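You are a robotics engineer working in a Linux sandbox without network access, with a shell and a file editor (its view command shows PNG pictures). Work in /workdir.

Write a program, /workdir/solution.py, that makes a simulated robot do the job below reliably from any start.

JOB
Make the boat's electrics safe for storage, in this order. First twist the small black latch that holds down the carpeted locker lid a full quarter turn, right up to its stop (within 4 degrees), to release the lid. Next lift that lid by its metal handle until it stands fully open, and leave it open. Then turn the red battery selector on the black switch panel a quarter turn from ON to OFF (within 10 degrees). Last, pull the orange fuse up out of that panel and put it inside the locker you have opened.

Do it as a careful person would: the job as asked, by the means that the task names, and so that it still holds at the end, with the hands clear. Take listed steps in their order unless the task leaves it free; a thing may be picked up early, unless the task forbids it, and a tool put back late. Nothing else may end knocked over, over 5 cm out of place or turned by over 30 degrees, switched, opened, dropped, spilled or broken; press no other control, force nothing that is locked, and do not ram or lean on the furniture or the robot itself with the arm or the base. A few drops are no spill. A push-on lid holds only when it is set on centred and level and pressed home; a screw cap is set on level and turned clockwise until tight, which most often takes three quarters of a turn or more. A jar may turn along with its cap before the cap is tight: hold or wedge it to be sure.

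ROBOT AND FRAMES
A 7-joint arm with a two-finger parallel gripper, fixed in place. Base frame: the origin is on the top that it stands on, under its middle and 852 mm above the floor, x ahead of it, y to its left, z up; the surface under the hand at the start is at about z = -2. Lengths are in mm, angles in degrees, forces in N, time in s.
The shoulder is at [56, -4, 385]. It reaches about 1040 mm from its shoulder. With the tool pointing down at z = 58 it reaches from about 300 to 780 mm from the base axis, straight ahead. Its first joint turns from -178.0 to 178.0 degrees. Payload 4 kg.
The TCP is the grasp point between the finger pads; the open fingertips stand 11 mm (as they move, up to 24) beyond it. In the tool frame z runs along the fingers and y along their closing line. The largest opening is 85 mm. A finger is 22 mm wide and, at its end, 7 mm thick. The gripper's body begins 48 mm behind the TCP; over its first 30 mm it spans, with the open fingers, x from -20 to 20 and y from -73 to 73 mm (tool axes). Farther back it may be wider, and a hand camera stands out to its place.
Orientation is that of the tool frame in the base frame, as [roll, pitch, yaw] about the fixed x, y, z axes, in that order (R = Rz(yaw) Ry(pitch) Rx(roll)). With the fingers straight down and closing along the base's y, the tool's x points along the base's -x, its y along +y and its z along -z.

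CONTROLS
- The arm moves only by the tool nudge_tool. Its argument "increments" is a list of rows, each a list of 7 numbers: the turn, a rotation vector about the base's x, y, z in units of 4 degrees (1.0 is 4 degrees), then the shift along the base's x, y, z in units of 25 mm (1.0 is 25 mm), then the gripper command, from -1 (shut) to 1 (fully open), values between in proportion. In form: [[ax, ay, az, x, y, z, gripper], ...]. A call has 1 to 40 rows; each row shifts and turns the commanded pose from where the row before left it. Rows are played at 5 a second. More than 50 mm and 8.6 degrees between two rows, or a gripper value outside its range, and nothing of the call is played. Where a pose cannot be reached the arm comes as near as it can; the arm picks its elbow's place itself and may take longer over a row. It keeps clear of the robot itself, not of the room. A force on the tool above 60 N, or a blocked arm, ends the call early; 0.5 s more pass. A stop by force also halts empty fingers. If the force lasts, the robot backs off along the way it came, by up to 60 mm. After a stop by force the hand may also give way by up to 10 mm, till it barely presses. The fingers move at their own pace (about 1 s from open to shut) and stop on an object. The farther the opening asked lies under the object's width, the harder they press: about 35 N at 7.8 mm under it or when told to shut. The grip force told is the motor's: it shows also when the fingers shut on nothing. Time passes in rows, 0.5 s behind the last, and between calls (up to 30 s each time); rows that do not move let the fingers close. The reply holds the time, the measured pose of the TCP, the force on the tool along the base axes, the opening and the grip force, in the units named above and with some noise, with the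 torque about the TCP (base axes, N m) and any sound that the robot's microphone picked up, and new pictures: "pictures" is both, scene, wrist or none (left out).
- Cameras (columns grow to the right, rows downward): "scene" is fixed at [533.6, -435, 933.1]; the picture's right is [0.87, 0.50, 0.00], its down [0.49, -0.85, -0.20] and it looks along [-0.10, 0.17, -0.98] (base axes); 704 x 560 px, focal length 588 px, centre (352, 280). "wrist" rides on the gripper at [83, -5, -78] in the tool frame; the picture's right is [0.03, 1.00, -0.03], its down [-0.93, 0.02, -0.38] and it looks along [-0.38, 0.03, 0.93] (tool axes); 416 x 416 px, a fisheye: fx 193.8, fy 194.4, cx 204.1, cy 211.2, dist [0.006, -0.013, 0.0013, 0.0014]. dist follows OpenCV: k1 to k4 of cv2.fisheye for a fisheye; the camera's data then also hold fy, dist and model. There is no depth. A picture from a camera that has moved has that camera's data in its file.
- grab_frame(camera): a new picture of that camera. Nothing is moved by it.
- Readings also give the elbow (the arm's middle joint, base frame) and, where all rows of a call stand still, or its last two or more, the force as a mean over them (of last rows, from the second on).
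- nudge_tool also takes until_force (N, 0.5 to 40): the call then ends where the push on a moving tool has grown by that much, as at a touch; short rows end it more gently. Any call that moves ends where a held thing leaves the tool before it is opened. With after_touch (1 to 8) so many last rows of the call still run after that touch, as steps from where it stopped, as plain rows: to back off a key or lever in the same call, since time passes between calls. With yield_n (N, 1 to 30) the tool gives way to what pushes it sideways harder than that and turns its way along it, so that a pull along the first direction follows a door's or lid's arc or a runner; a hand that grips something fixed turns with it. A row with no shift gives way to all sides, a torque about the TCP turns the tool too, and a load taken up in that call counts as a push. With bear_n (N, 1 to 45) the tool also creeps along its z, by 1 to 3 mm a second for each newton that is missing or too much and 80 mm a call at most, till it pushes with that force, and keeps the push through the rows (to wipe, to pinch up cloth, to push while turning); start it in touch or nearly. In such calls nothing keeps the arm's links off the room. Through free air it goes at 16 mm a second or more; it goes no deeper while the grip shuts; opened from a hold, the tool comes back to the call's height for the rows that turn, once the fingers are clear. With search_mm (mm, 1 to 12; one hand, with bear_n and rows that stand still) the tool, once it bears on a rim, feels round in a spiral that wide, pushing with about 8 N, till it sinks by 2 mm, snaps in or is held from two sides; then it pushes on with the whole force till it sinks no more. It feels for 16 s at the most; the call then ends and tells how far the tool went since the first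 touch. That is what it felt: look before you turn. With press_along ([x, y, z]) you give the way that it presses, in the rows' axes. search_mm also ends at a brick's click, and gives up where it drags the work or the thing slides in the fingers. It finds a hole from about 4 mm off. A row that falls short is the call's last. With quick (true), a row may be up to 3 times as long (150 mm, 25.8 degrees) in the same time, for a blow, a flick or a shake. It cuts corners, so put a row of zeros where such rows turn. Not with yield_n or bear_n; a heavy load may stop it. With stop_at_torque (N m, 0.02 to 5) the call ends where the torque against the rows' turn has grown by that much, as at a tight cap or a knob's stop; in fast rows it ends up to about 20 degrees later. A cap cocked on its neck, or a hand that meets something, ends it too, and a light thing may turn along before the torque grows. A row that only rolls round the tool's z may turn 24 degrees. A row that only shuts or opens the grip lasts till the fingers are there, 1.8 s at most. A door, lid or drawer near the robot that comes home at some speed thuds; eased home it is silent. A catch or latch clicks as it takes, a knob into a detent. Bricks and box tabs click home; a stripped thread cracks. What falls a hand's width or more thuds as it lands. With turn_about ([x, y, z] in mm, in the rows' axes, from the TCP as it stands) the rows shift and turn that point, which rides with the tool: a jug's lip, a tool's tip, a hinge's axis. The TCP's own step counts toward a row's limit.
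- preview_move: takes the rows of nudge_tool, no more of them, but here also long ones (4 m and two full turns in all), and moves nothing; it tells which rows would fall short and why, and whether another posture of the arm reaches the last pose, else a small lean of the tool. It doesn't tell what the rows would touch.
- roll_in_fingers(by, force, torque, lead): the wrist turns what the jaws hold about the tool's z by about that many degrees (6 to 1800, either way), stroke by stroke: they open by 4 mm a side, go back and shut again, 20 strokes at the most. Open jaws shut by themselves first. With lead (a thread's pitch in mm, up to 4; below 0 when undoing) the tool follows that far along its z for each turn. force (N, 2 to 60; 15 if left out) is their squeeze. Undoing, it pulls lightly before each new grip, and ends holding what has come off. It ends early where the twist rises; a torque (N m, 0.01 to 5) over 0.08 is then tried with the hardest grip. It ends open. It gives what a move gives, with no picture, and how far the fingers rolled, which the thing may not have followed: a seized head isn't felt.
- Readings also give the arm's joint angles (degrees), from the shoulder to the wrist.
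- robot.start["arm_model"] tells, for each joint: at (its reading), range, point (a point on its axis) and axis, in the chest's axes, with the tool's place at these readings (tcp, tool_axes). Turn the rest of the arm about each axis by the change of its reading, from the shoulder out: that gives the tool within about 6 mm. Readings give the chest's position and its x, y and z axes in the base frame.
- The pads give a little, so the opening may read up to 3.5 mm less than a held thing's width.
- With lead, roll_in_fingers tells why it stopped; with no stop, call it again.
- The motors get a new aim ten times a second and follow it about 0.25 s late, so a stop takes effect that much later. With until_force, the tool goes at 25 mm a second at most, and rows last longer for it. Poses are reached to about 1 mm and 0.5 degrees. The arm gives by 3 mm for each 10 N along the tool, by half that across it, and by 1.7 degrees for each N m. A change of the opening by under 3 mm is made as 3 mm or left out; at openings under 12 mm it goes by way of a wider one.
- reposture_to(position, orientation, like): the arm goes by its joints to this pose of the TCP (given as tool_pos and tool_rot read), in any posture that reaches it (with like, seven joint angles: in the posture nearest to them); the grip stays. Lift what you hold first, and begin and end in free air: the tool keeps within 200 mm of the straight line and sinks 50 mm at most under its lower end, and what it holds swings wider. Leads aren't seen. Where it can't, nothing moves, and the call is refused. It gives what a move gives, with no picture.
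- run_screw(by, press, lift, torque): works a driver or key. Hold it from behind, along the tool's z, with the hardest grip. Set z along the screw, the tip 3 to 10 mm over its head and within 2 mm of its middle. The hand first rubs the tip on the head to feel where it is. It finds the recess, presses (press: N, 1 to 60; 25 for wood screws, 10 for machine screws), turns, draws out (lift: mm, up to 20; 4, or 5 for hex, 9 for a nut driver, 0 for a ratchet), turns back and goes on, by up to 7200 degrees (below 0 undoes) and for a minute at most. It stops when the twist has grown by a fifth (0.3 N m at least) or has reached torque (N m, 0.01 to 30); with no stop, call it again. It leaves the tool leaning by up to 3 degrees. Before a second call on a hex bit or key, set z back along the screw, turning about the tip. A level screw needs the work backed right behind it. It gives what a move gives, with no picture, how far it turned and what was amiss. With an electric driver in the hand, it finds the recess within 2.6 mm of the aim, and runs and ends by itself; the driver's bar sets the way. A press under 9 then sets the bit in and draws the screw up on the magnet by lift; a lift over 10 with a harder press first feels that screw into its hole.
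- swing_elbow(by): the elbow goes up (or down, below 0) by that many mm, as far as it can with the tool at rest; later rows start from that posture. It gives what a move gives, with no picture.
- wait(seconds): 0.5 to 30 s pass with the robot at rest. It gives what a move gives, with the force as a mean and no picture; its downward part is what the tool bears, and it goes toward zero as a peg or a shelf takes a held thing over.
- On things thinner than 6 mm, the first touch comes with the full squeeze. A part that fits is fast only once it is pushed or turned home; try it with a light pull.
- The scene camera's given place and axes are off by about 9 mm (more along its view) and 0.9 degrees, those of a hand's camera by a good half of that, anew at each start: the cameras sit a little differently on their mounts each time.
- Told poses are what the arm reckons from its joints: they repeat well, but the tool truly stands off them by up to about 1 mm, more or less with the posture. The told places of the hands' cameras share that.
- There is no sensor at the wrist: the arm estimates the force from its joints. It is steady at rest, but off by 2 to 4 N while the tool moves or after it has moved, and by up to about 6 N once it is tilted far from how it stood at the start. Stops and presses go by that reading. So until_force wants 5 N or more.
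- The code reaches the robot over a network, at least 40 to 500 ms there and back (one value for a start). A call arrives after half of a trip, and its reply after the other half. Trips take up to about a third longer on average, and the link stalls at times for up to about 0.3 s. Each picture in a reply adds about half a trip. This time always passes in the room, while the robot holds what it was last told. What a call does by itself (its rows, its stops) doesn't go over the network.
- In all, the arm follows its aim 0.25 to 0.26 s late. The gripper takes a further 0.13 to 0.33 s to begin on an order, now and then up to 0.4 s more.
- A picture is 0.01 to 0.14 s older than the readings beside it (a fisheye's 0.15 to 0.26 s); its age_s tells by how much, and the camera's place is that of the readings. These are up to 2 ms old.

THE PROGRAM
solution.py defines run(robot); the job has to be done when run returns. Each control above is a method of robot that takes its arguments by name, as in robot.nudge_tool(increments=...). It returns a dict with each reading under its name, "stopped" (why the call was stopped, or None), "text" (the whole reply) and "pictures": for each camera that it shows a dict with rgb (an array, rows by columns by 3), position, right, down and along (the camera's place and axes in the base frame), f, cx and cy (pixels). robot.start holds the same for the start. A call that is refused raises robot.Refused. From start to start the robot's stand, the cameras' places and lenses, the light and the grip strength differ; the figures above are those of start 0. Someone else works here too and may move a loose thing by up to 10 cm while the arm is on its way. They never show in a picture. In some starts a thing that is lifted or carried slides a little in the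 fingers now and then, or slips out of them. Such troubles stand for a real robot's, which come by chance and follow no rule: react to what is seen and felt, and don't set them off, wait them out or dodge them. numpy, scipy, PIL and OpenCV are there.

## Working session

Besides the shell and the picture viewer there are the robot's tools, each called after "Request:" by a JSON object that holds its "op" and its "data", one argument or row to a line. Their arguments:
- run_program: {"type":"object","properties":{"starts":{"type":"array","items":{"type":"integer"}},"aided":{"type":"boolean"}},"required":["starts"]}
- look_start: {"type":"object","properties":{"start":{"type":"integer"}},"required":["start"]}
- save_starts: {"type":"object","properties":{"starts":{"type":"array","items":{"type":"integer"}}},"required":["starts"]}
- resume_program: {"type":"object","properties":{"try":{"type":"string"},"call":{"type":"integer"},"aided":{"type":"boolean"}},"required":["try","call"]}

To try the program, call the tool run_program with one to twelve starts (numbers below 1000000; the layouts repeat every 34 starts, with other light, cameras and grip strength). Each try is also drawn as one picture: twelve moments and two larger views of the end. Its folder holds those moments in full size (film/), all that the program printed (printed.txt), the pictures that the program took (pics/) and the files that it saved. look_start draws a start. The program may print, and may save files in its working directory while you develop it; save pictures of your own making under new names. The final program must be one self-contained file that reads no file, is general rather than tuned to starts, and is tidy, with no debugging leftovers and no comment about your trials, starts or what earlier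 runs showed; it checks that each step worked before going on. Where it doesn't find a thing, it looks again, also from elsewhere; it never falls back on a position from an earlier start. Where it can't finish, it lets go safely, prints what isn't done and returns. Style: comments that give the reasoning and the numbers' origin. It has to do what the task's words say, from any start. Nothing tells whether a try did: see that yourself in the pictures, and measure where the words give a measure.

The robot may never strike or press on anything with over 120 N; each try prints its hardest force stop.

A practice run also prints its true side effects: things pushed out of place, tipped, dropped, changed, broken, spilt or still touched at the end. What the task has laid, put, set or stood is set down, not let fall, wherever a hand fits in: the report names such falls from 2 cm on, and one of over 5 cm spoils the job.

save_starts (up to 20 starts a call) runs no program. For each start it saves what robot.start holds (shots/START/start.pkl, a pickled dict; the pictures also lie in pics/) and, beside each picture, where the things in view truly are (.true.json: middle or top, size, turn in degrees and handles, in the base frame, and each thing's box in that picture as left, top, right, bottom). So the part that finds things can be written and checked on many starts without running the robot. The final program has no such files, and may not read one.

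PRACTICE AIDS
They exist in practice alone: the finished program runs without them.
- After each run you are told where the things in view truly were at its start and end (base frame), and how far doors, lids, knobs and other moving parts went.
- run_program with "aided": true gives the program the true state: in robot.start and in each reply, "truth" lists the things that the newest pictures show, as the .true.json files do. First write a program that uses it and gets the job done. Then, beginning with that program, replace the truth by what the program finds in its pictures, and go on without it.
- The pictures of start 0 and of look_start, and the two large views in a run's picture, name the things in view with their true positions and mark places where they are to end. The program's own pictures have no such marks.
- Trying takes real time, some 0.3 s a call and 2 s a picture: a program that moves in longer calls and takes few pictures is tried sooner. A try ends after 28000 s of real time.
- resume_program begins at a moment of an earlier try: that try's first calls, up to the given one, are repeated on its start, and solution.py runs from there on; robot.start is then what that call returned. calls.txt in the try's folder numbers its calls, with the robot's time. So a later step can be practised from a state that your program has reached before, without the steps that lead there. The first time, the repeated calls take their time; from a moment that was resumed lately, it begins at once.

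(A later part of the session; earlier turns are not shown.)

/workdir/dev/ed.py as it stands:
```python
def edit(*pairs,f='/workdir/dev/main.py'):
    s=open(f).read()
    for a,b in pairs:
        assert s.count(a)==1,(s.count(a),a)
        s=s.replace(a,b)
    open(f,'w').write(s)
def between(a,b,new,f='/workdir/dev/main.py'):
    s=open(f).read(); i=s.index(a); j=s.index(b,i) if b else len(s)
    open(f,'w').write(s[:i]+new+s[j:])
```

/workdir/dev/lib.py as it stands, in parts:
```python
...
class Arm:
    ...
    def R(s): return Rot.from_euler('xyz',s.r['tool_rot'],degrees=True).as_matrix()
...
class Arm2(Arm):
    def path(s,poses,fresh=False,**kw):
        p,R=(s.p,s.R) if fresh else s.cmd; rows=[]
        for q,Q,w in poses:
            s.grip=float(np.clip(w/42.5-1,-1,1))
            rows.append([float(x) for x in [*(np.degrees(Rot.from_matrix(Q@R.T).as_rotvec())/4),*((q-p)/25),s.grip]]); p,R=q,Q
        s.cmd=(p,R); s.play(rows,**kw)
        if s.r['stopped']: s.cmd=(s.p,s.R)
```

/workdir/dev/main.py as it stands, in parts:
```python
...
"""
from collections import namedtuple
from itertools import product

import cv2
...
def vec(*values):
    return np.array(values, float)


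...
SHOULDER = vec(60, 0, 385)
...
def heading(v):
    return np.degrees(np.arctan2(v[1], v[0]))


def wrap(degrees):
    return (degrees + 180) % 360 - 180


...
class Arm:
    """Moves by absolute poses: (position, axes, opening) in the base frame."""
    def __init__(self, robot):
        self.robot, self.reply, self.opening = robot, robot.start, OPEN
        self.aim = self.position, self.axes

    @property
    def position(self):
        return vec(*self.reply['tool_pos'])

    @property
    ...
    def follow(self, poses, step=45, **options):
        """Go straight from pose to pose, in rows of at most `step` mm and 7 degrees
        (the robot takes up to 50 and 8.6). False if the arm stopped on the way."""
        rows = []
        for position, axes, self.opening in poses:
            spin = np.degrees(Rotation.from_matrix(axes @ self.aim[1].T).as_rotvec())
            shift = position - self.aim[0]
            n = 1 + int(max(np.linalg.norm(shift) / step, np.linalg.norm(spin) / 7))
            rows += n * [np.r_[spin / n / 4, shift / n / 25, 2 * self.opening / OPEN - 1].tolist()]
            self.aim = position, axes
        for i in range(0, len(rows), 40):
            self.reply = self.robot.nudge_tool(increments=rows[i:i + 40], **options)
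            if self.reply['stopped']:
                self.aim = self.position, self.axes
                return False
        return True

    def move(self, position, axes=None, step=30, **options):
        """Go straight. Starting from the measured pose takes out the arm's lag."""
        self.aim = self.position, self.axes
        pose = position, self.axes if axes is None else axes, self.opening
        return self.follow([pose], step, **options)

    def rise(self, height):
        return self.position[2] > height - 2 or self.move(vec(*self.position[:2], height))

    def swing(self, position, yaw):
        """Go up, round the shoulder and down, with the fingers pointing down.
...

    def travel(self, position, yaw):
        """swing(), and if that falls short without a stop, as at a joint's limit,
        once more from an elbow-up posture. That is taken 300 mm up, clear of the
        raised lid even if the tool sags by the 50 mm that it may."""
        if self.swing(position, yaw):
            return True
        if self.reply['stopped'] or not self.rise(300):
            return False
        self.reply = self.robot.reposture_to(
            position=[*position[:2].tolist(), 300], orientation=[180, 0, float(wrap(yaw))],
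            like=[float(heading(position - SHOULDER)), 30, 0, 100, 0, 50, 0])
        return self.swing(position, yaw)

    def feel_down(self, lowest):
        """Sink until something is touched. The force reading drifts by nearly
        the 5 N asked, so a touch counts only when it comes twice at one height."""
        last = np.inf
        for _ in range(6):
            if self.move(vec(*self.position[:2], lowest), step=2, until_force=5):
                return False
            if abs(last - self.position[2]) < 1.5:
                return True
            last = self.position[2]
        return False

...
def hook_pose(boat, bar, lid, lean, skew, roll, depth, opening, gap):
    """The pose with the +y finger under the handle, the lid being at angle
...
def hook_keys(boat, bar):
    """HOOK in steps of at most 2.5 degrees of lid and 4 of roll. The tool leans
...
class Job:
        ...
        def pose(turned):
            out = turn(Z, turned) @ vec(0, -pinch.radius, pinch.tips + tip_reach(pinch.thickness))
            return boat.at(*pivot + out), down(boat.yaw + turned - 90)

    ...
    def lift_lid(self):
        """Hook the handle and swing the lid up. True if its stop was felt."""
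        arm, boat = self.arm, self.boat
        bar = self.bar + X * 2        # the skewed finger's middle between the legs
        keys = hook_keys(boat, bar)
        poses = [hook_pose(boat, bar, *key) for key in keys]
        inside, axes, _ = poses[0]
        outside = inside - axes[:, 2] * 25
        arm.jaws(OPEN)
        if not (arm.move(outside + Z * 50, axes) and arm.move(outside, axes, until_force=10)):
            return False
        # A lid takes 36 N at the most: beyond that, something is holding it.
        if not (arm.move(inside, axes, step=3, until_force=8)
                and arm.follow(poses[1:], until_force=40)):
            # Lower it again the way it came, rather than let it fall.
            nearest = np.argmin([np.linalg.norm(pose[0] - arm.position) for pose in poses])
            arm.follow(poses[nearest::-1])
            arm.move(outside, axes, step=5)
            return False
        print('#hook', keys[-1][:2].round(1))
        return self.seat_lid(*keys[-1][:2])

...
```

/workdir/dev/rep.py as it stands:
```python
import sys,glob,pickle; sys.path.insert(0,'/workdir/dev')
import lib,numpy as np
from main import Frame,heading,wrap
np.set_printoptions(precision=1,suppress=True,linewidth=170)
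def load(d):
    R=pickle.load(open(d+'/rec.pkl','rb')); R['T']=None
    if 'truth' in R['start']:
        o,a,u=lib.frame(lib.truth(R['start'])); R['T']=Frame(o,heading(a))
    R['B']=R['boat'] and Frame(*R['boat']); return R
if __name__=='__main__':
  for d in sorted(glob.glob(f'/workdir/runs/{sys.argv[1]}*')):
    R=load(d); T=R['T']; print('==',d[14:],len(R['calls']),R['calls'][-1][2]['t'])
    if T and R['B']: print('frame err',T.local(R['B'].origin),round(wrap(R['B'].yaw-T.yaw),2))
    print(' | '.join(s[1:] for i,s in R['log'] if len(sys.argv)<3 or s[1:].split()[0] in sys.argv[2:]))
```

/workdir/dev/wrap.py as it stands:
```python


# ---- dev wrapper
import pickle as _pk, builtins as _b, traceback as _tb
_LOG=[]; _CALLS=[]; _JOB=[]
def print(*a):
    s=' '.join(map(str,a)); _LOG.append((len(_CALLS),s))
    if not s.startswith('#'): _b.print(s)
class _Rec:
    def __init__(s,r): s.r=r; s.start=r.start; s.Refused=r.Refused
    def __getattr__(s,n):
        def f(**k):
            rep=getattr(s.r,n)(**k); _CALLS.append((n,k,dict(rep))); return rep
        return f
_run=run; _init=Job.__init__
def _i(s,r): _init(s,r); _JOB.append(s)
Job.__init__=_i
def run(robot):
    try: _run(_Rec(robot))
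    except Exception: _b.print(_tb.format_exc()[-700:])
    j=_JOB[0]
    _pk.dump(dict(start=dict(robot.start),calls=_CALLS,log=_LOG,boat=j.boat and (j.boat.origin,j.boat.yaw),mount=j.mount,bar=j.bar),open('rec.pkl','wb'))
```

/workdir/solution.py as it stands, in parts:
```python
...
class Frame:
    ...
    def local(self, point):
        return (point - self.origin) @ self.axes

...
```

```bash
cd /workdir; python - <<'E'
import sys; sys.path.insert(0,'dev')
from rep import *
import collections
keys=collections.Counter(); heard=collections.Counter()
for d in sorted(glob.glob('runs/02*')+glob.glob('runs/03[045]*')):
    try: R=load(d)
    except Exception: continue
    for i,(n,k,r) in enumerate(R['calls']):
        for key in r:
            keys[key]+=1
            if 'out of reach' in key: print(d[5:],i,r[key][:110])
        if 'heard' in r: heard[str(r['heard'])]+=1; (print(d[5:],i,r['heard']) if 'thud' in str(r['heard']) and d[5:8] in('020','022','024','034','035') else 0)
print({k:v for k,v in keys.items() if v<keys['t']},heard)
np.set_printoptions(formatter={'int':lambda v:'%4d'%v})
rows=[]
for d in glob.glob('shots/*'):
    s=pickle.load(open(d+'/start.pkl','rb')); J=np.array(s['joint angles'])
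    if abs(J[2])>50 or J[1]<10 or J[5]<30: print(d,np.round(J).astype(int),np.round(s['tool_pos']).astype(int),np.round(s['tool_rot']).astype(int))
    rows.append(s['tool_pos'])
print(np.min(rows,0),np.max(rows,0))
E
```

```text
020_start14 74 row 1 (row 1: the arm can't take that pose from this posture; short by 0.0 mm and 3.0 degrees)
020_start15 38 row 1 (row 1: the arm can't take that pose from this posture; short by 0.0 mm and 3.0 degrees)
022_start26 41 row 1 (row 1: the arm can't take that pose from this posture; short by 0.0 mm and 4.0 degrees)
022_start26 106 thud
022_start27 40 row 1 (row 1: the arm can't take that pose from this posture; short by 0.0 mm and 3.0 degrees)
022_start28 41 row 1 (row 1: the arm can't take that pose from this posture; short by 0.0 mm and 4.0 degrees)
022_start28 107 thud
025_start13 111 row 1 (row 1: the arm can't take that pose from this posture; short by 0.0 mm and 4.0 degrees)
035_start187924 3 row 9 (row 9: joint 1 at its end (1 is at the shoulder); short by 7.0 mm and 0.0 degrees)
035_start187924 4 row 1 (row 1: joint 1 at its end (1 is at the shoulder); short by 11.0 mm and 0.0 degrees)
035_start187924 5 row 3 (row 3: joint 1 at its end (1 is at the shoulder); short by 9.0 mm and 0.0 degrees)
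035_start881543 53 row 39 (row 39: joint 3, 5 at its end (1 is at the shoulder); short by 5.0 mm and 6.0 degrees)
035_start881543 54 row 2 (row 2: joint 3, 5 at its end (1 is at the shoulder); short by 5.0 mm and 6.0 degrees)
035_start881543 55 thud
035_start881543 59 row 1 (row 1: joint 3, 5 at its end (1 is at the shoulder); short by 8.0 mm and 3.0 degrees)
035_start881543 60 row 1 (row 1: joint 3, 5 at its end (1 is at the shoulder); short by 5.0 mm and 3.0 degrees)
035_start881543 61 row 3 (row 3: joint 3, 5 at its end (1 is at the shoulder); short by 16.0 mm and 4.0 degrees)
{"joints allow a turn about the tool's z of": 6871, 'mean force': 1836, 'stopped in row 14': 25, 'stopped in row 3': 123, 'stopped in row 18': 8, 'stopped in row 2': 8, 'heard': 99, 'stopped in row 12': 11, 'stopped in row 22': 1, 'stopped in row 4': 17, 'stopped in row 16': 12, 'stopped in row 17': 13, 'stopped in row 9': 6, 'stopped in row 6': 5, 'stopped in row 11': 3, 'out of reach, approached as far as the arm can': 14, 'stopped in row 13': 25, 'stopped in row 15': 7, 'stopped in row 25': 2, 'stopped in row 24': 1, 'stopped in row 26': 3, 'truth': 1582, 'stopped in row 10': 1, 'stopped in row 19': 7, 'stopped in row 7': 2, 'stopped in row 20': 9, 'stopped in row 8': 2, 'stopped in row 27': 1, 'stopped in row 5': 1} Counter({'pop': 50, 'click': 46, 'thud': 3})
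shots/3 [  27   19   54   93  -15   76 -150] [ 456  -89  395] [-180    0 -180]
shots/33 [ -32   31  -78   88   30   86  134] [ 447  108  420] [-180    0 -180]
shots/38127 [ -25   31  -63   80   28   85  143] [ 498   96  415] [-180    0  180]
shots/19 [  29   20   54   91  -16   77 -154] [ 471  -64  398] [-180    0 -180]
shots/0 [ -48   48  -98   92   48   94  131] [ 460    0  391] [ 180    0  180]
shots/10 [ -34   31  -78   88   31   85  135] [ 449  102  417] [ 180    0 -180]
shots/494567 [ -21   40  -56   85   33   73  142] [ 536   88  313] [ 180    0 -180]
shots/16 [ -44   42  -72   92   41   76  146] [ 504  -24  322] [-180    0 -180]
[ -81.  -417.3  310.5] [542.2 484.8 420. ]
```

Request:
{"op": "save_starts", "data": {
  "starts": [34000,34001,34002,34003,34005,34007,34009,34012,34020,34030,68006,68025,102006,102025,136000,136010,136016,136033,170005,170011]
}}

```text
shots/34000: start.pkl, pics/000_scene.true.json, pics/000_wrist.true.json
shots/34001: start.pkl, pics/000_scene.true.json, pics/000_wrist.true.json
shots/34002: start.pkl, pics/000_scene.true.json, pics/000_wrist.true.json
shots/34003: start.pkl, pics/000_scene.true.json, pics/000_wrist.true.json
shots/34005: start.pkl, pics/000_scene.true.json, pics/000_wrist.true.json
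shots/34007: start.pkl, pics/000_scene.true.json, pics/000_wrist.true.json
shots/34009: start.pkl, pics/000_scene.true.json, pics/000_wrist.true.json
shots/34012: start.pkl, pics/000_scene.true.json, pics/000_wrist.true.json
shots/34020: start.pkl, pics/000_scene.true.json, pics/000_wrist.true.json
shots/34030: start.pkl, pics/000_scene.true.json, pics/000_wrist.true.json
shots/68006: start.pkl, pics/000_scene.true.json, pics/000_wrist.true.json
shots/68025: start.pkl, pics/000_scene.true.json, pics/000_wrist.true.json
shots/102006: start.pkl, pics/000_scene.true.json, pics/000_wrist.true.json
shots/102025: start.pkl, pics/000_scene.true.json, pics/000_wrist.true.json
shots/136000: start.pkl, pics/000_scene.true.json, pics/000_wrist.true.json
shots/136010: start.pkl, pics/000_scene.true.json, pics/000_wrist.true.json
shots/136016: start.pkl, pics/000_scene.true.json, pics/000_wrist.true.json
shots/136033: start.pkl, pics/000_scene.true.json, pics/000_wrist.true.json
shots/170005: start.pkl, pics/000_scene.true.json, pics/000_wrist.true.json
shots/170011: start.pkl, pics/000_scene.true.json, pics/000_wrist.true.json
```

```bash
cd /workdir; cat > dev/post.py <<'E'
import pickle,glob,numpy as np,sys
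np.set_printoptions(formatter={'int':lambda v:'%4d'%v})
n=0
for d in sorted(glob.glob('/workdir/shots/*')):
    s=pickle.load(open(d+'/start.pkl','rb')); J=np.array(s['joint angles']); n+=1
    if abs(J[2])>75 or J[1]<10 or J[5]<30: print(d[15:],int(d[15:])%34,np.round(J).astype(int),np.round(s['tool_pos']).astype(int),np.round(s['elbow']).astype(int))
print(n)
E
python dev/post.py; python - <<'E'
import sys; sys.path.insert(0,'/workdir/dev')
from rep import *
for run,i in (('035_start187924',6),('035_start881543',63)):
    R=load('/workdir/runs/'+run); print(R['start']['tool_pos'],R['start']['elbow'],R['calls'][i-1][2]['t'],R['calls'][i][2]['text'].replace('\n',' | ')[:330])
E
python - <<'E'
import glob
for d in sorted(glob.glob('/workdir/runs/03[123]*')):
    t=open(d+'/calls.txt').read()
    if 'reposture' in t: print(d)
E
```

```text
0 0 [ -48   48  -98   92   48   94  131] [ 460    0  391] [ 256 -238  672]
10 10 [ -34   31  -78   88   31   85  135] [ 449  102  417] [ 231 -126  748]
136016 16 [ -47   43  -89   97   44   84  132] [ 454   19  358] [ 246 -215  695]
33 33 [ -32   31  -78   88   30   86  134] [ 447  108  420] [ 233 -122  749]
68025 25 [  46   40   92  100  -40   84 -128] [ 456  -55  356] [ 260  189  703]
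74
[424.9, -57.0, 385.1] [240.9, 198.0, 709.2] 14.8 t: 24.4 | tool_pos: [571.4, -261.7, 299.9] | tool_rot: [179.9, -0.1, 50.0] | contact_force: [-1.4, 0.7, 0.7] | wrist_torque: [0.03, 0.02, -0.02] | gripper_width: 85.3 | grasp_force: 0.2 | joint angles: [-50.0, 50.4, -52.5, 65.6, 38.3, 80.5, 53.0] | elbow: [260.0, -250.8, 657.0] | chest position: [-0.1, 0.0, 384.8] | chest axes: 
[459.8, 23.6, 383.4] [242.9, -204.7, 704.0] 120.5 t: 133.8 | tool_pos: [587.1, -318.1, 300.4] | tool_rot: [179.9, -0.1, 51.7] | contact_force: [-1.1, -0.9, -0.8] | wrist_torque: [0.09, -0.25, -0.08] | gripper_width: 38.1 | grasp_force: 0.1 | joint angles: [-51.6, 58.2, -60.7, 53.3, 47.9, 88.8, 58.9] | elbow: [273.9, -283.2, 611.2] | chest position: [0.0, -0.0, 384.8] | chest ax
/workdir/runs/033_start187924
```

```bash
cd /workdir; python - <<'E'
import sys; sys.path.insert(0,'dev')
from rep import *
import main as M
g=[]
for d in sorted(glob.glob('runs/02[024]*')+glob.glob('runs/03[45]*')):
    R=load(d); h=[i for i,s in R['log'] if s.startswith('#hook')][0]; bar=R['bar']+M.X*2
    k=M.hook_keys(R['B'],bar)[-1]; p=M.hook_pose(R['B'],bar,*k)[0]
    g.append((round(float(np.linalg.norm(p-R['calls'][h-1][2]['tool_pos'])),1),int(k[0])))
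print(sorted(x[0] for x in g)[-8:], sorted(x[1] for x in g))
from ed import *
between("    def travel(self, position, yaw):","    def feel_down(",'''    def unwind(self, position, yaw):
        """Take up an elbow-up posture over `position`, if the arm can. 300 mm up,
        the tool clears the raised lid even if it sags by the 50 mm that it may."""
        if self.rise(300):
            with suppress(self.robot.Refused):
                self.reply = self.robot.reposture_to(
                    position=vec(*position[:2], self.position[2]).tolist(),
                    orientation=[180, 0, float(wrap(yaw))],
                    like=[float(heading(position - SHOULDER)), 30, 0, 100, 0, 50, 0])

    def travel(self, position, yaw):
        """swing(), and once more from a better posture if a joint comes to its limit.
        A shoulder that faces away from the tool is near such limits from the outset."""
        if abs(wrap(self.reply['joint angles'][0] - heading(self.position - SHOULDER))) > 90:
            self.unwind(position, yaw)
        if self.swing(position, yaw):
            return True
        if self.reply['stopped']:
            return False
        self.unwind(position, yaw)
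        return self.swing(position, yaw)

''')
edit(("from collections import namedtuple\n","from collections import namedtuple\nfrom contextlib import suppress\n"),
("""        if not (arm.move(inside, axes, step=3, until_force=8)
                and arm.follow(poses[1:], until_force=40)):
            # Lower it again the way it came, rather than let it fall.
            nearest = np.argmin([np.linalg.norm(pose[0] - arm.position) for pose in poses])
            arm.follow(poses[nearest::-1])
""","""        free = (arm.move(inside, axes, step=3, until_force=8)
                and arm.follow(poses[1:], until_force=40))
        distances = [np.linalg.norm(pose[0] - arm.position) for pose in poses]
        if not free or distances[-1] > 10:
            # Lid or arm is stuck: lower the lid the way it came, rather than let it fall.
            arm.aim = arm.position, arm.axes
            arm.follow(poses[np.argmin(distances)::-1])
"""))
E
# variant: skip the up-front posture change, to exercise the stall path
sed 's/heading(self.position - SHOULDER))) > 90:/heading(self.position - SHOULDER))) > 90 and len(_CALLS) > 53:/' dev/main.py | cat - dev/wrap.py > solution.py; grep -c "len(_CALLS) > 53" solution.py
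```

```text
[1.5, 1.5, 1.6, 1.6, 1.7, 1.8, 2.0, 94.5] [90, 90, 90, 90, 90, 91, 93, 93, 93, 93, 93, 93, 93, 93, 94, 94, 94, 94, 94, 94, 94, 95, 95, 95, 95, 96, 96, 96, 96, 96, 97, 97, 98, 99, 99, 99, 99, 100, 100, 100, 100, 100, 100]
1
```

Request:
{"op": "run_program", "data": {
  "starts": [881543],
  "aided": true
}}

```text
start 881543: the program ran to its end; ended at 119 s after 63 calls; force stops 4, the hardest at 80 N; side effects: locker lid was not taken as far as it goes; picture: runs/037_start881543/film.png
truly, at the start (base frame, mm): locker latch middle [508.0, -252.0, 14.0], turned to 0.0 degrees (shut 0.0, open 90.0); deck locker lid middle [646.0, -258.0, -4.0], turned to -0.0 degrees (shut 0.0, open 100.0); battery switch middle [543.0, -69.0, 25.0], turned to 90.0 degrees (shut 0.0, open 90.0); orange fuse middle [433.0, 44.0, 29.0], turned 142.0 degrees; rivet setter lever middle [203.0, 119.0, 170.0], turned to -0.0 degrees (shut 0.0, open 45.0); stern lamp switch middle [467.0, 24.0, 32.0], turned to -0.0 degrees (shut 0.0, open 36.0); locker lamp switch middle [502.0, -4.0, 32.0], turned to -0.0 degrees (shut 0.0, open 36.0)
truly, at the end (base frame, mm): locker latch middle [507.0, -240.0, 14.0], turned to 90.0 degrees (shut 0.0, open 90.0); deck locker lid middle [646.0, -258.0, -4.0], turned to -0.0 degrees (shut 0.0, open 100.0); battery switch middle [543.0, -69.0, 25.0], turned to 90.0 degrees (shut 0.0, open 90.0); orange fuse middle [433.0, 44.0, 29.0], turned 142.0 degrees; locker lamp switch middle [502.0, -4.0, 32.0], turned to -0.0 degrees (shut 0.0, open 36.0); stern lamp switch middle [467.0, 24.0, 32.0], turned to -0.0 degrees (shut 0.0, open 36.0)
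truly, parts that move: locker latch turns from 0 (shut) to 90 (open) degrees: 0 at the start, 0 to 90 on the way, 90 at the end; deck locker lid turns from 0 (shut) to 100 (open) degrees: -0 at the start, -0 to 70.9 on the way, -0 at the end; battery switch turns from 0 (shut) to 90 (open) degrees: 90 at the start, 90 to 90 on the way, 90 at the end; rivet setter lever turns from 0 (shut) to 45 (open) degrees: -0 at the start, -0 to -0 on the way, -0 at the end; stern lamp switch turns from 0 (shut) to 36 (open) degrees: -0 at the start, -0 to -0 on the way, -0 at the end; locker lamp switch turns from 0 (shut) to 36 (open) degrees: -0 at the start, -0 to -0 on the way, -0 at the end; port upper drawer slides from 0 (shut) to 200 (open) mm: 0 at the start, 0 to 0 on the way, 0 at the end
Stopped: the arm did not get there (stopped in row 2: the force on the tool passed its limit at 66 N (the readings are from after the stop); the commanded pose is now the measured one). Not done: open the lid; turn the battery selector off; put the fuse in the locker.
```

```bash
cd /workdir; cp dev/final_v1.py solution.py; cat > dev/stall.py <<'E'
import sys; sys.path.insert(0,'/workdir/dev')
from rep import *
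R=load('/workdir/runs/'+sys.argv[1]); B=R['B']; K='out of reach, approached as far as the arm can'
for i in range(int(sys.argv[2]),min(len(R['calls']),int(sys.argv[3]))):
    n,k,r=R['calls'][i]
    print(i,r['t'],len(k.get('increments',[])),B.local(np.array(r['tool_pos'])),round(np.linalg.norm(r['contact_force'])),r['gripper_width'],np.round(r['joint angles']).astype(int),(r['stopped'] or '')[:70],r.get(K,'')[:95],r.get('heard',''))
E
python dev/stall.py 037_start881543 52 70
```

```text
52 90.4 9 [ 82.9 217.3  22.6] 2 84.9 [ 124  -86  134  122  173   58 -118]   
53 102.3 40 [ 52.6  84.3 177.5] 3 66.9 [ 152  -57  175   57  176  -59 -117]  row 39 (row 39: joint 3, 5 at its end (1 is at the shoulder); short by 5.0 mm and 6.0 degrees) 
54 103.8 25 [ 47.6  80.7 175.5] 2 59.7 [ 152  -58  174   57  176  -59 -113]  row 2 (row 2: joint 3, 5 at its end (1 is at the shoulder); short by 5.0 mm and 6.0 degrees) 
55 105.2 40 [ 48.6  80.4 174.9] 3 66.9 [ 152  -58  174   56  176  -59 -113]  row 1 (row 1: joint 3, 5 at its end (1 is at the shoulder); short by 2.0 mm and 4.0 degrees) 
56 111.4 40 [ 59.  133.1 134.3] 39 79.5 [141 -50 162 100 138  -4 -89] stopped in row 28: the force on the tool passed its limit at 79 N (the  
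57 112.2 7 [ 56.9 119.6 143.3] 33 73.5 [149 -48 173  96 138 -12 -94] stopped in row 1: the force on the tool passed its limit at 80 N (the   
58 113.6 6 [ 59.2 126.9 141.2] 6 80.7 [146 -49 170  95 142 -14 -96] stopped in row 4: the force on the tool passed its limit at 77 N (the   
59 115.0 1 [ 58.8 125.3 143.6] 41 81.3 [146 -49 171  94 142 -16 -96]   
60 116.6 9 [ 56.3 113.7 152.1] 55 83.7 [ 147  -51  169   80  172  -33 -120]  row 4 (row 4: joint 3, 5 at its end (1 is at the shoulder); short by 5.0 mm and 7.0 degrees) 
61 117.6 5 [ 53.9 115.1 154.5] 3 84.9 [ 145  -52  167   80  172  -34 -114] stopped in row 2: the force on the tool passed its limit at 66 N (the  row 2 (row 2: joint 3, 5 at its end (1 is at the shoulder); short by 27.0 mm and 8.0 degrees) 
62 119.0 4 [ 53.4 115.  248.7] 1 84.9 [ 147  -44  169   74  172  -48 -118]   thud
```

```bash
cd /workdir; python - <<'E'
import sys; sys.path.insert(0,'dev')
from ed import *
edit(("""                self.aim = self.position, self.axes
                return False
        return True
""","""                self.aim = self.position, self.axes
                return False
            if 'out of reach' in self.reply['text']:
                break     # the call has ended early: more rows would start from the wrong place
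        return True
"""),
("(the robot takes up to 50 and 8.6). False if the arm stopped on the way.","(the robot takes up to 50 and 8.6). False if a touch stopped the arm."),
("""            # Lid or arm is stuck: lower the lid the way it came, rather than let it fall.
            arm.aim = arm.position, arm.axes
            arm.follow(poses[np.argmin(distances)::-1])
""","""            # Lid or arm is stuck. Rather than let the lid fall, lower it again
            # through the poses that lie well behind.
            arm.aim = arm.position, arm.axes
            arm.follow(poses[max(np.argmin(distances) - 3, 0)::-1])
"""))
E
sed 's/heading(self.position - SHOULDER))) > 90:/heading(self.position - SHOULDER))) > 90 and len(_CALLS) > 53:/' dev/main.py | cat - dev/wrap.py > solution.py
```

```text
(no output)
```

Request:
{"op": "run_program", "data": {
  "starts": [881543],
  "aided": true
}}

```text
start 881543: the program ran to its end; ended at 271 s after 143 calls; force stops 0; side effects: none; picture: runs/038_start881543/film.png
truly, at the start (base frame, mm): locker latch middle [508.0, -252.0, 14.0], turned to 0.0 degrees (shut 0.0, open 90.0); deck locker lid middle [646.0, -258.0, -4.0], turned to -0.0 degrees (shut 0.0, open 100.0); battery switch middle [543.0, -69.0, 25.0], turned to 90.0 degrees (shut 0.0, open 90.0); orange fuse middle [433.0, 44.0, 29.0], turned 142.0 degrees; rivet setter lever middle [203.0, 119.0, 170.0], turned to -0.0 degrees (shut 0.0, open 45.0); stern lamp switch middle [467.0, 24.0, 32.0], turned to -0.0 degrees (shut 0.0, open 36.0); locker lamp switch middle [502.0, -4.0, 32.0], turned to -0.0 degrees (shut 0.0, open 36.0)
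truly, at the end (base frame, mm): locker latch middle [507.0, -240.0, 14.0], turned to 90.0 degrees (shut 0.0, open 90.0); deck locker lid middle [742.0, -335.0, 113.0], turned to 100.0 degrees (shut 0.0, open 100.0); battery switch middle [543.0, -69.0, 25.0], turned to -0.0 degrees (shut 0.0, open 90.0); orange fuse middle [619.0, -295.0, -153.0], turned -128.0 degrees; lidded deck locker top [647.0, -259.0, -165.0], turned 142.0 degrees; locker lamp switch middle [502.0, -4.0, 32.0], turned to -0.0 degrees (shut 0.0, open 36.0); stern lamp switch middle [467.0, 24.0, 32.0], turned to -0.0 degrees (shut 0.0, open 36.0)
truly, parts that move: locker latch turns from 0 (shut) to 90 (open) degrees: 0 at the start, 0 to 90 on the way, 90 at the end; deck locker lid turns from 0 (shut) to 100 (open) degrees: -0 at the start, -0 to 100 on the way, 100 at the end; battery switch turns from 0 (shut) to 90 (open) degrees: 90 at the start, -0 to 90 on the way, -0 at the end; rivet setter lever turns from 0 (shut) to 45 (open) degrees: -0 at the start, -0 to -0 on the way, -0 at the end; stern lamp switch turns from 0 (shut) to 36 (open) degrees: -0 at the start, -0 to -0 on the way, -0 at the end; locker lamp switch turns from 0 (shut) to 36 (open) degrees: -0 at the start, -0 to -0 on the way, -0 at the end; port upper drawer slides from 0 (shut) to 200 (open) mm: 0 at the start, 0 to 0 on the way, 0 at the end
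Done: latch released, lid open, battery off, fuse in the locker.
```

```bash
cd /workdir; python dev/stall.py 038_start881543 52 64;  cat dev/main.py dev/wrap.py > solution.py
```

```text
52 91.0 9 [ 82.9 218.1  23.1] 2 84.9 [ 124  -85  134  123  174   58 -119]   
53 102.8 40 [ 52.5  83.4 181.1] 2 67.2 [ 152  -57  175   57  176  -59 -118]  row 39 (row 39: joint 3, 5 at its end (1 is at the shoulder); short by 5.0 mm and 6.0 degrees) 
54 113.4 38 [ 74.1 201.1  35.2] 10 84.3 [ 130  -86  140  123  178   74 -107] stopped in row 38: the arm was blocked (hand on something outside); th  
55 115.9 7 [ 75.1 193.3  68.5] 3 85.2 [ 128  -77  135  124  168   62 -105] stopped in row 7: the arm was blocked (hand on something outside); the  
56 117.0 2 [ 74.6 191.7 121.2] 2 85.2 [ 126  -69  131  126  161   56 -106]   thud
57 121.6 10 [ 19.9 149.1 250.1] 1 85.2 [130 -72  92  63  73  97  38]   
58 122.7 2 [ 20.5 149.5 297.5] 2 85.2 [132 -68  91  58  71 101  40]   
59 124.3 4 [-83.9 119.6 297. ] 2 85.2 [122 -69  90  56  72 101  52]   
60 126.0 5 [-82.6 120.2 169.3] 2 85.2 [120 -79  94  66  78  91  46]   
61 126.9 1 [-82.6 120.  169.8] 2 85.2 [120 -79  94  66  78  91  46]   
62 128.8 5 [-81.9 120.9 297.5] 1 85.2 [123 -69  91  56  72 101  51]   
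63 129.8 1 [-113.2  119.9  296.7] 1 85.2 [119 -69  90  57  72 101  54]   
```

Request:
{"op": "run_program", "data": {
  "starts": [881543,187924,68025,136016]
}}

```text
start 881543: the program ran to its end; ended at 209 s after 118 calls; force stops 0; side effects: none; picture: runs/039_start881543/film.png
truly, at the start (base frame, mm): locker latch middle [508.0, -252.0, 14.0], turned to 0.0 degrees (shut 0.0, open 90.0); deck locker lid middle [646.0, -258.0, -4.0], turned to -0.0 degrees (shut 0.0, open 100.0); battery switch middle [543.0, -69.0, 25.0], turned to 90.0 degrees (shut 0.0, open 90.0); orange fuse middle [433.0, 44.0, 29.0], turned 142.0 degrees; rivet setter lever middle [203.0, 119.0, 170.0], turned to -0.0 degrees (shut 0.0, open 45.0); stern lamp switch middle [467.0, 24.0, 32.0], turned to -0.0 degrees (shut 0.0, open 36.0); locker lamp switch middle [502.0, -4.0, 32.0], turned to -0.0 degrees (shut 0.0, open 36.0)
truly, at the end (base frame, mm): locker latch middle [507.0, -240.0, 14.0], turned to 90.0 degrees (shut 0.0, open 90.0); deck locker lid middle [742.0, -335.0, 113.0], turned to 100.0 degrees (shut 0.0, open 100.0); battery switch middle [543.0, -69.0, 25.0], turned to -0.0 degrees (shut 0.0, open 90.0); orange fuse middle [618.0, -293.0, -153.0], turned -129.0 degrees; lidded deck locker top [647.0, -259.0, -165.0], turned 142.0 degrees; locker lamp switch middle [502.0, -4.0, 32.0], turned to -0.0 degrees (shut 0.0, open 36.0); stern lamp switch middle [467.0, 24.0, 32.0], turned to -0.0 degrees (shut 0.0, open 36.0)
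truly, parts that move: locker latch turns from 0 (shut) to 90 (open) degrees: 0 at the start, 0 to 90 on the way, 90 at the end; deck locker lid turns from 0 (shut) to 100 (open) degrees: -0 at the start, -0 to 100 on the way, 100 at the end; battery switch turns from 0 (shut) to 90 (open) degrees: 90 at the start, -0 to 90 on the way, -0 at the end; rivet setter lever turns from 0 (shut) to 45 (open) degrees: -0 at the start, -0 to -0 on the way, -0 at the end; stern lamp switch turns from 0 (shut) to 36 (open) degrees: -0 at the start, -0 to -0 on the way, -0 at the end; locker lamp switch turns from 0 (shut) to 36 (open) degrees: -0 at the start, -0 to -0 on the way, -0 at the end; port upper drawer slides from 0 (shut) to 200 (open) mm: 0 at the start, 0 to 0 on the way, 0 at the end
Done: latch released, lid open, battery off, fuse in the locker.

start 187924: the program ran to its end; ended at 198 s after 118 calls; force stops 0; side effects: none; picture: runs/039_start187924/film.png
truly, at the start (base frame, mm): locker latch middle [464.0, -247.0, 11.0], turned to 0.0 degrees (shut 0.0, open 90.0); deck locker lid middle [601.0, -259.0, -7.0], turned to -0.0 degrees (shut 0.0, open 100.0); battery switch middle [505.0, -65.0, 22.0], turned to 90.0 degrees (shut 0.0, open 90.0); orange fuse middle [400.0, 51.0, 26.0], turned 139.0 degrees; locker lamp switch middle [467.0, 1.0, 29.0], turned to -0.0 degrees (shut 0.0, open 36.0); stern lamp switch middle [433.0, 30.0, 29.0], turned to -0.0 degrees (shut 0.0, open 36.0); rivet setter lever middle [173.0, 135.0, 167.0], turned to -0.0 degrees (shut 0.0, open 45.0)
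truly, at the end (base frame, mm): locker latch middle [463.0, -235.0, 11.0], turned to 90.0 degrees (shut 0.0, open 90.0); deck locker lid middle [694.0, -339.0, 110.0], turned to 100.0 degrees (shut 0.0, open 100.0); battery switch middle [505.0, -65.0, 22.0], turned to -0.0 degrees (shut 0.0, open 90.0); orange fuse middle [572.0, -295.0, -156.0], turned -160.0 degrees; lidded deck locker top [602.0, -260.0, -168.0], turned 139.0 degrees; locker lamp switch middle [467.0, 1.0, 29.0], turned to -0.0 degrees (shut 0.0, open 36.0); stern lamp switch middle [433.0, 30.0, 29.0], turned to -0.0 degrees (shut 0.0, open 36.0)
truly, parts that move: locker latch turns from 0 (shut) to 90 (open) degrees: 0 at the start, 0 to 90 on the way, 90 at the end; deck locker lid turns from 0 (shut) to 100 (open) degrees: -0 at the start, -0 to 100 on the way, 100 at the end; battery switch turns from 0 (shut) to 90 (open) degrees: 90 at the start, -0 to 90 on the way, -0 at the end; locker lamp switch turns from 0 (shut) to 36 (open) degrees: -0 at the start, -0 to -0 on the way, -0 at the end; stern lamp switch turns from 0 (shut) to 36 (open) degrees: -0 at the start, -0 to -0 on the way, -0 at the end; rivet setter lever turns from 0 (shut) to 45 (open) degrees: -0 at the start, -0 to -0 on the way, -0 at the end; port upper drawer slides from 0 (shut) to 200 (open) mm: 39.5 at the start, 39.5 to 39.5 on the way, 39.5 at the end
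Done: latch released, lid open, battery off, fuse in the locker.

start 68025: the program ran to its end; ended at 194 s after 117 calls; force stops 0; side effects: none; picture: runs/039_start68025/film.png
truly, at the start (base frame, mm): locker latch middle [508.0, -252.0, 14.0], turned to 0.0 degrees (shut 0.0, open 90.0); deck locker lid middle [646.0, -258.0, -4.0], turned to -0.0 degrees (shut 0.0, open 100.0); battery switch middle [543.0, -69.0, 25.0], turned to 90.0 degrees (shut 0.0, open 90.0); orange fuse middle [433.0, 44.0, 29.0], turned 142.0 degrees; locker lamp switch middle [502.0, -4.0, 32.0], turned to -0.0 degrees (shut 0.0, open 36.0); stern lamp switch middle [467.0, 24.0, 32.0], turned to -0.0 degrees (shut 0.0, open 36.0); rivet setter lever middle [203.0, 119.0, 170.0], turned to -0.0 degrees (shut 0.0, open 45.0)
truly, at the end (base frame, mm): locker latch middle [507.0, -240.0, 14.0], turned to 90.0 degrees (shut 0.0, open 90.0); deck locker lid middle [742.0, -335.0, 113.0], turned to 100.0 degrees (shut 0.0, open 100.0); battery switch middle [543.0, -69.0, 25.0], turned to -0.0 degrees (shut 0.0, open 90.0); orange fuse middle [618.0, -296.0, -153.0], turned -114.0 degrees; lidded deck locker top [647.0, -260.0, -165.0], turned 142.0 degrees; locker lamp switch middle [502.0, -4.0, 32.0], turned to -0.0 degrees (shut 0.0, open 36.0); stern lamp switch middle [467.0, 24.0, 32.0], turned to -0.0 degrees (shut 0.0, open 36.0)
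truly, parts that move: locker latch turns from 0 (shut) to 90 (open) degrees: 0 at the start, 0 to 90 on the way, 90 at the end; deck locker lid turns from 0 (shut) to 100 (open) degrees: -0 at the start, -0 to 100 on the way, 100 at the end; battery switch turns from 0 (shut) to 90 (open) degrees: 90 at the start, -0 to 90 on the way, -0 at the end; locker lamp switch turns from 0 (shut) to 36 (open) degrees: -0 at the start, -0 to -0 on the way, -0 at the end; stern lamp switch turns from 0 (shut) to 36 (open) degrees: -0 at the start, -0 to -0 on the way, -0 at the end; rivet setter lever turns from 0 (shut) to 45 (open) degrees: -0 at the start, -0 to -0 on the way, -0 at the end
Done: latch released, lid open, battery off, fuse in the locker.

start 136016: the program ran to its end; ended at 196 s after 116 calls; force stops 0; side effects: none; picture: runs/039_start136016/film.png
truly, at the start (base frame, mm): locker latch middle [508.0, -253.0, 11.0], turned to 0.0 degrees (shut 0.0, open 90.0); deck locker lid middle [646.0, -260.0, -6.0], turned to -0.0 degrees (shut 0.0, open 100.0); battery switch middle [542.0, -70.0, 22.0], turned to 90.0 degrees (shut 0.0, open 90.0); orange fuse middle [433.0, 42.0, 26.0], turned 142.0 degrees; stern lamp switch middle [466.0, 22.0, 30.0], turned to -0.0 degrees (shut 0.0, open 36.0); rivet setter lever middle [203.0, 117.0, 167.0], turned to -0.0 degrees (shut 0.0, open 45.0); locker lamp switch middle [502.0, -6.0, 30.0], turned to -0.0 degrees (shut 0.0, open 36.0)
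truly, at the end (base frame, mm): locker latch middle [507.0, -241.0, 11.0], turned to 90.0 degrees (shut 0.0, open 90.0); deck locker lid middle [742.0, -336.0, 110.0], turned to 100.0 degrees (shut 0.0, open 100.0); battery switch middle [542.0, -70.0, 22.0], turned to -0.0 degrees (shut 0.0, open 90.0); orange fuse middle [617.0, -295.0, -156.0], turned -115.0 degrees; lidded deck locker top [647.0, -261.0, -168.0], turned 142.0 degrees; locker lamp switch middle [502.0, -6.0, 30.0], turned to -0.0 degrees (shut 0.0, open 36.0); stern lamp switch middle [466.0, 22.0, 30.0], turned to -0.0 degrees (shut 0.0, open 36.0)
truly, parts that move: locker latch turns from 0 (shut) to 90 (open) degrees: 0 at the start, 0 to 90 on the way, 90 at the end; deck locker lid turns from 0 (shut) to 100 (open) degrees: -0 at the start, -0 to 100 on the way, 100 at the end; battery switch turns from 0 (shut) to 90 (open) degrees: 90 at the start, -0 to 90 on the way, -0 at the end; stern lamp switch turns from 0 (shut) to 36 (open) degrees: -0 at the start, -0 to -0 on the way, -0 at the end; rivet setter lever turns from 0 (shut) to 45 (open) degrees: -0 at the start, -0 to -0 on the way, -0 at the end; locker lamp switch turns from 0 (shut) to 36 (open) degrees: -0 at the start, -0 to -0 on the way, -0 at the end
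Done: latch released, lid open, battery off, fuse in the locker.
```

```bash
cd /workdir; python dev/stall.py 038_start881543 64 76 | cut -c1-150; python dev/stall.py 039_start881543 0 3; python dev/stall.py 039_start187924 0 3; grep -v "print('#" dev/main.py > solution.py; cat >> solution.py <<'E'

def run(robot):
    arm=Arm(robot); J0=list(robot.start['joint angles']); print(np.round(J0))
    rng=np.random.default_rng(0); res=[]
    for n in range(14):
        p=[float(rng.uniform(410,520)),float(rng.uniform(-100,100)),float(rng.uniform(315,420))]; s=rng.choice([-1,1])
        try: arm.reply=robot.reposture_to(position=p,orientation=[180,0,180],like=[float(v) for v in (s*132,-40,s*85,97,s*40,87,s*130)])
        except robot.Refused as e: print('flip refused',str(e)[:150]); continue
        j=np.round(arm.reply['joint angles'])
        tgt,yaw=[((500,-130),133),((540,-60),141),((440,350),183),((130,520),222)][n%4]
        try:
            arm.reply=robot.reposture_to(position=[*tgt,p[2]],orientation=[180,0,float(wrap(yaw-90))],like=[float(heading(vec(*tgt,0)-SHOULDER)),30,0,100,0,50,0])
            print(j[:3],tgt,np.round(arm.reply['joint angles']),arm.reply['stopped'])
        except robot.Refused as e: print(j[:3],tgt,round(p[2]),'REFUSED',str(e)[:200])
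E
```

```text
64 131.3 4 [-113.4  119.2  200.3] 1 85.2 [117 -77  92  65  77  93  49]   
65 132.3 1 [-113.5  119.4  200.8] 1 85.2 [117 -77  92  65  77  93  49]   
66 134.0 4 [-112.9  119.7  296.5] 1 85.2 [119 -69  90  57  72 101  53]   
67 135.3 2 [-53.3 120.2 296.4] 2 85.2 [126 -69  91  55  72 101  50]   
68 137.2 6 [-53.1 119.4 139.1] 1 85.2 [123 -81  96  66  80  88  43]   
69 138.1 1 [-53.1 119.5 139.2] 1 85.2 [123 -81  96  66  80  88  43]   
70 139.1 1 [-53.2 119.4 139.3] 1 85.2 [123 -81  96  66  80  88  43]   
71 142.3 11 [ 73.  233.2  90.7] 2 85.2 [ 109 -111   96  130  154   78  -69]   
72 145.1 2 [ 72.6 233.5  38.8] 1 85.2 [ 108 -113  106  127  163   72  -73]   
73 147.5 9 [ 83.1 217.1  22.8] 2 85.2 [ 109 -114  106  123  163   69  -72]   
74 159.6 40 [ 46.9  76.2 174.2] 1 66.3 [134 -82  90  57  86  88  33]   
75 165.3 25 [ 40.3 -13.6 181.8] 2 37.5 [150 -82  94  17  88  88  65]   
0 8.7 0 [ 12.4 398.1 379.9] 1 85.2 [-49  17 -49  98  13  72  49]   
1 9.6 1 [ 12.3 397.8 381.2] 1 85.2 [-49  17 -49  97  13  72  50]   
2 11.8 8 [ 12.1 398.2 145.8] 1 85.2 [-34  38 -31 119  35  33  29]   
0 9.6 0 [ 17.3 400.9 386. ] 2 85.3 [-51   9 -47 104   7  70  51]   
1 10.4 1 [ 17.1 400.9 386.1] 2 85.3 [-51   9 -47 104   7  70  51]   
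2 12.8 8 [ 16.3 401.1 150.6] 2 85.3 [-30  34 -27 126  33  27  26]   
```

Request:
{"op": "run_program", "data": {
  "starts": [881543],
  "aided": true
}}

```text
start 881543: the program ran to its end; ended at 254 s after 28 calls; force stops 0; side effects: locker lid was not taken as far as it goes; picture: runs/040_start881543/film.png
truly, at the start (base frame, mm): locker latch middle [508.0, -252.0, 14.0], turned to 0.0 degrees (shut 0.0, open 90.0); deck locker lid middle [646.0, -258.0, -4.0], turned to -0.0 degrees (shut 0.0, open 100.0); battery switch middle [543.0, -69.0, 25.0], turned to 90.0 degrees (shut 0.0, open 90.0); orange fuse middle [433.0, 44.0, 29.0], turned 142.0 degrees; rivet setter lever middle [203.0, 119.0, 170.0], turned to -0.0 degrees (shut 0.0, open 45.0); stern lamp switch middle [467.0, 24.0, 32.0], turned to -0.0 degrees (shut 0.0, open 36.0); locker lamp switch middle [502.0, -4.0, 32.0], turned to -0.0 degrees (shut 0.0, open 36.0)
truly, at the end (base frame, mm): locker latch middle [508.0, -252.0, 14.0], turned to 0.0 degrees (shut 0.0, open 90.0); deck locker lid middle [646.0, -258.0, -4.0], turned to -0.0 degrees (shut 0.0, open 100.0); battery switch middle [543.0, -69.0, 25.0], turned to 90.0 degrees (shut 0.0, open 90.0); orange fuse middle [433.0, 44.0, 29.0], turned 142.0 degrees; locker lamp switch middle [502.0, -4.0, 32.0], turned to -0.0 degrees (shut 0.0, open 36.0); stern lamp switch middle [467.0, 24.0, 32.0], turned to -0.0 degrees (shut 0.0, open 36.0); rivet setter lever middle [203.0, 119.0, 170.0], turned to -0.0 degrees (shut 0.0, open 45.0)
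truly, parts that move: locker latch turns from 0 (shut) to 90 (open) degrees: 0 at the start, 0 to 0 on the way, 0 at the end; deck locker lid turns from 0 (shut) to 100 (open) degrees: -0 at the start, -0 to -0 on the way, -0 at the end; battery switch turns from 0 (shut) to 90 (open) degrees: 90 at the start, 90 to 90 on the way, 90 at the end; rivet setter lever turns from 0 (shut) to 45 (open) degrees: -0 at the start, -0 to -0 on the way, -0 at the end; stern lamp switch turns from 0 (shut) to 36 (open) degrees: -0 at the start, -0 to -0 on the way, -0 at the end; locker lamp switch turns from 0 (shut) to 36 (open) degrees: -0 at the start, -0 to -0 on the way, -0 at the end
[129. -42.  87.  96.  42.  87. 134.]
[-141.  -47.  -92.] (500, -130) [-42.  30. -38.  90.  20.  66.  42.] None
[-127.  -48.  -87.] (540, -60) [-32.  31. -42.  78.  21.  79.  41.] None
[-134.  -43.  -86.] (440, 350) [ 25.  33. -34.  66.  17.  86.  38.] None
[134. -42.  88.] (130, 520) [ 65.  37. -32.  76.  19.  72.  35.] None
[-145.  -42.  -90.] (500, -130) [-40.  25. -37.  80.  15.  80.  46.] None
[123. -48.  86.] (540, -60) [-32.  34. -40.  86.  23.  69.  39.] None
[-120.  -41.  -80.] (440, 350) [ 22.  34. -38.  70.  21.  82.  35.] None
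[141. -39.  87.] (130, 520) [ 68.  33. -28.  63.  15.  87.  39.] None
[134. -45.  88.] (500, -130) [-40.  26. -37.  82.  16.  77.  46.] None
[-120.  -43.  -80.] (540, -60) [-32.  32. -42.  79.  21.  78.  40.] None
[-129.  -40.  -82.] (440, 350) [ 25.  32. -32.  67.  17.  85.  38.] None
[128. -45.  86.] (130, 520) [ 64.  35. -32.  73.  18.  76.  36.] None
[-138.  -44.  -89.] (500, -130) [-42.  28. -38.  86.  18.  72.  44.] None
[129. -50.  83.] (540, -60) [-32.  33. -40.  85.  22.  70.  40.] None
```

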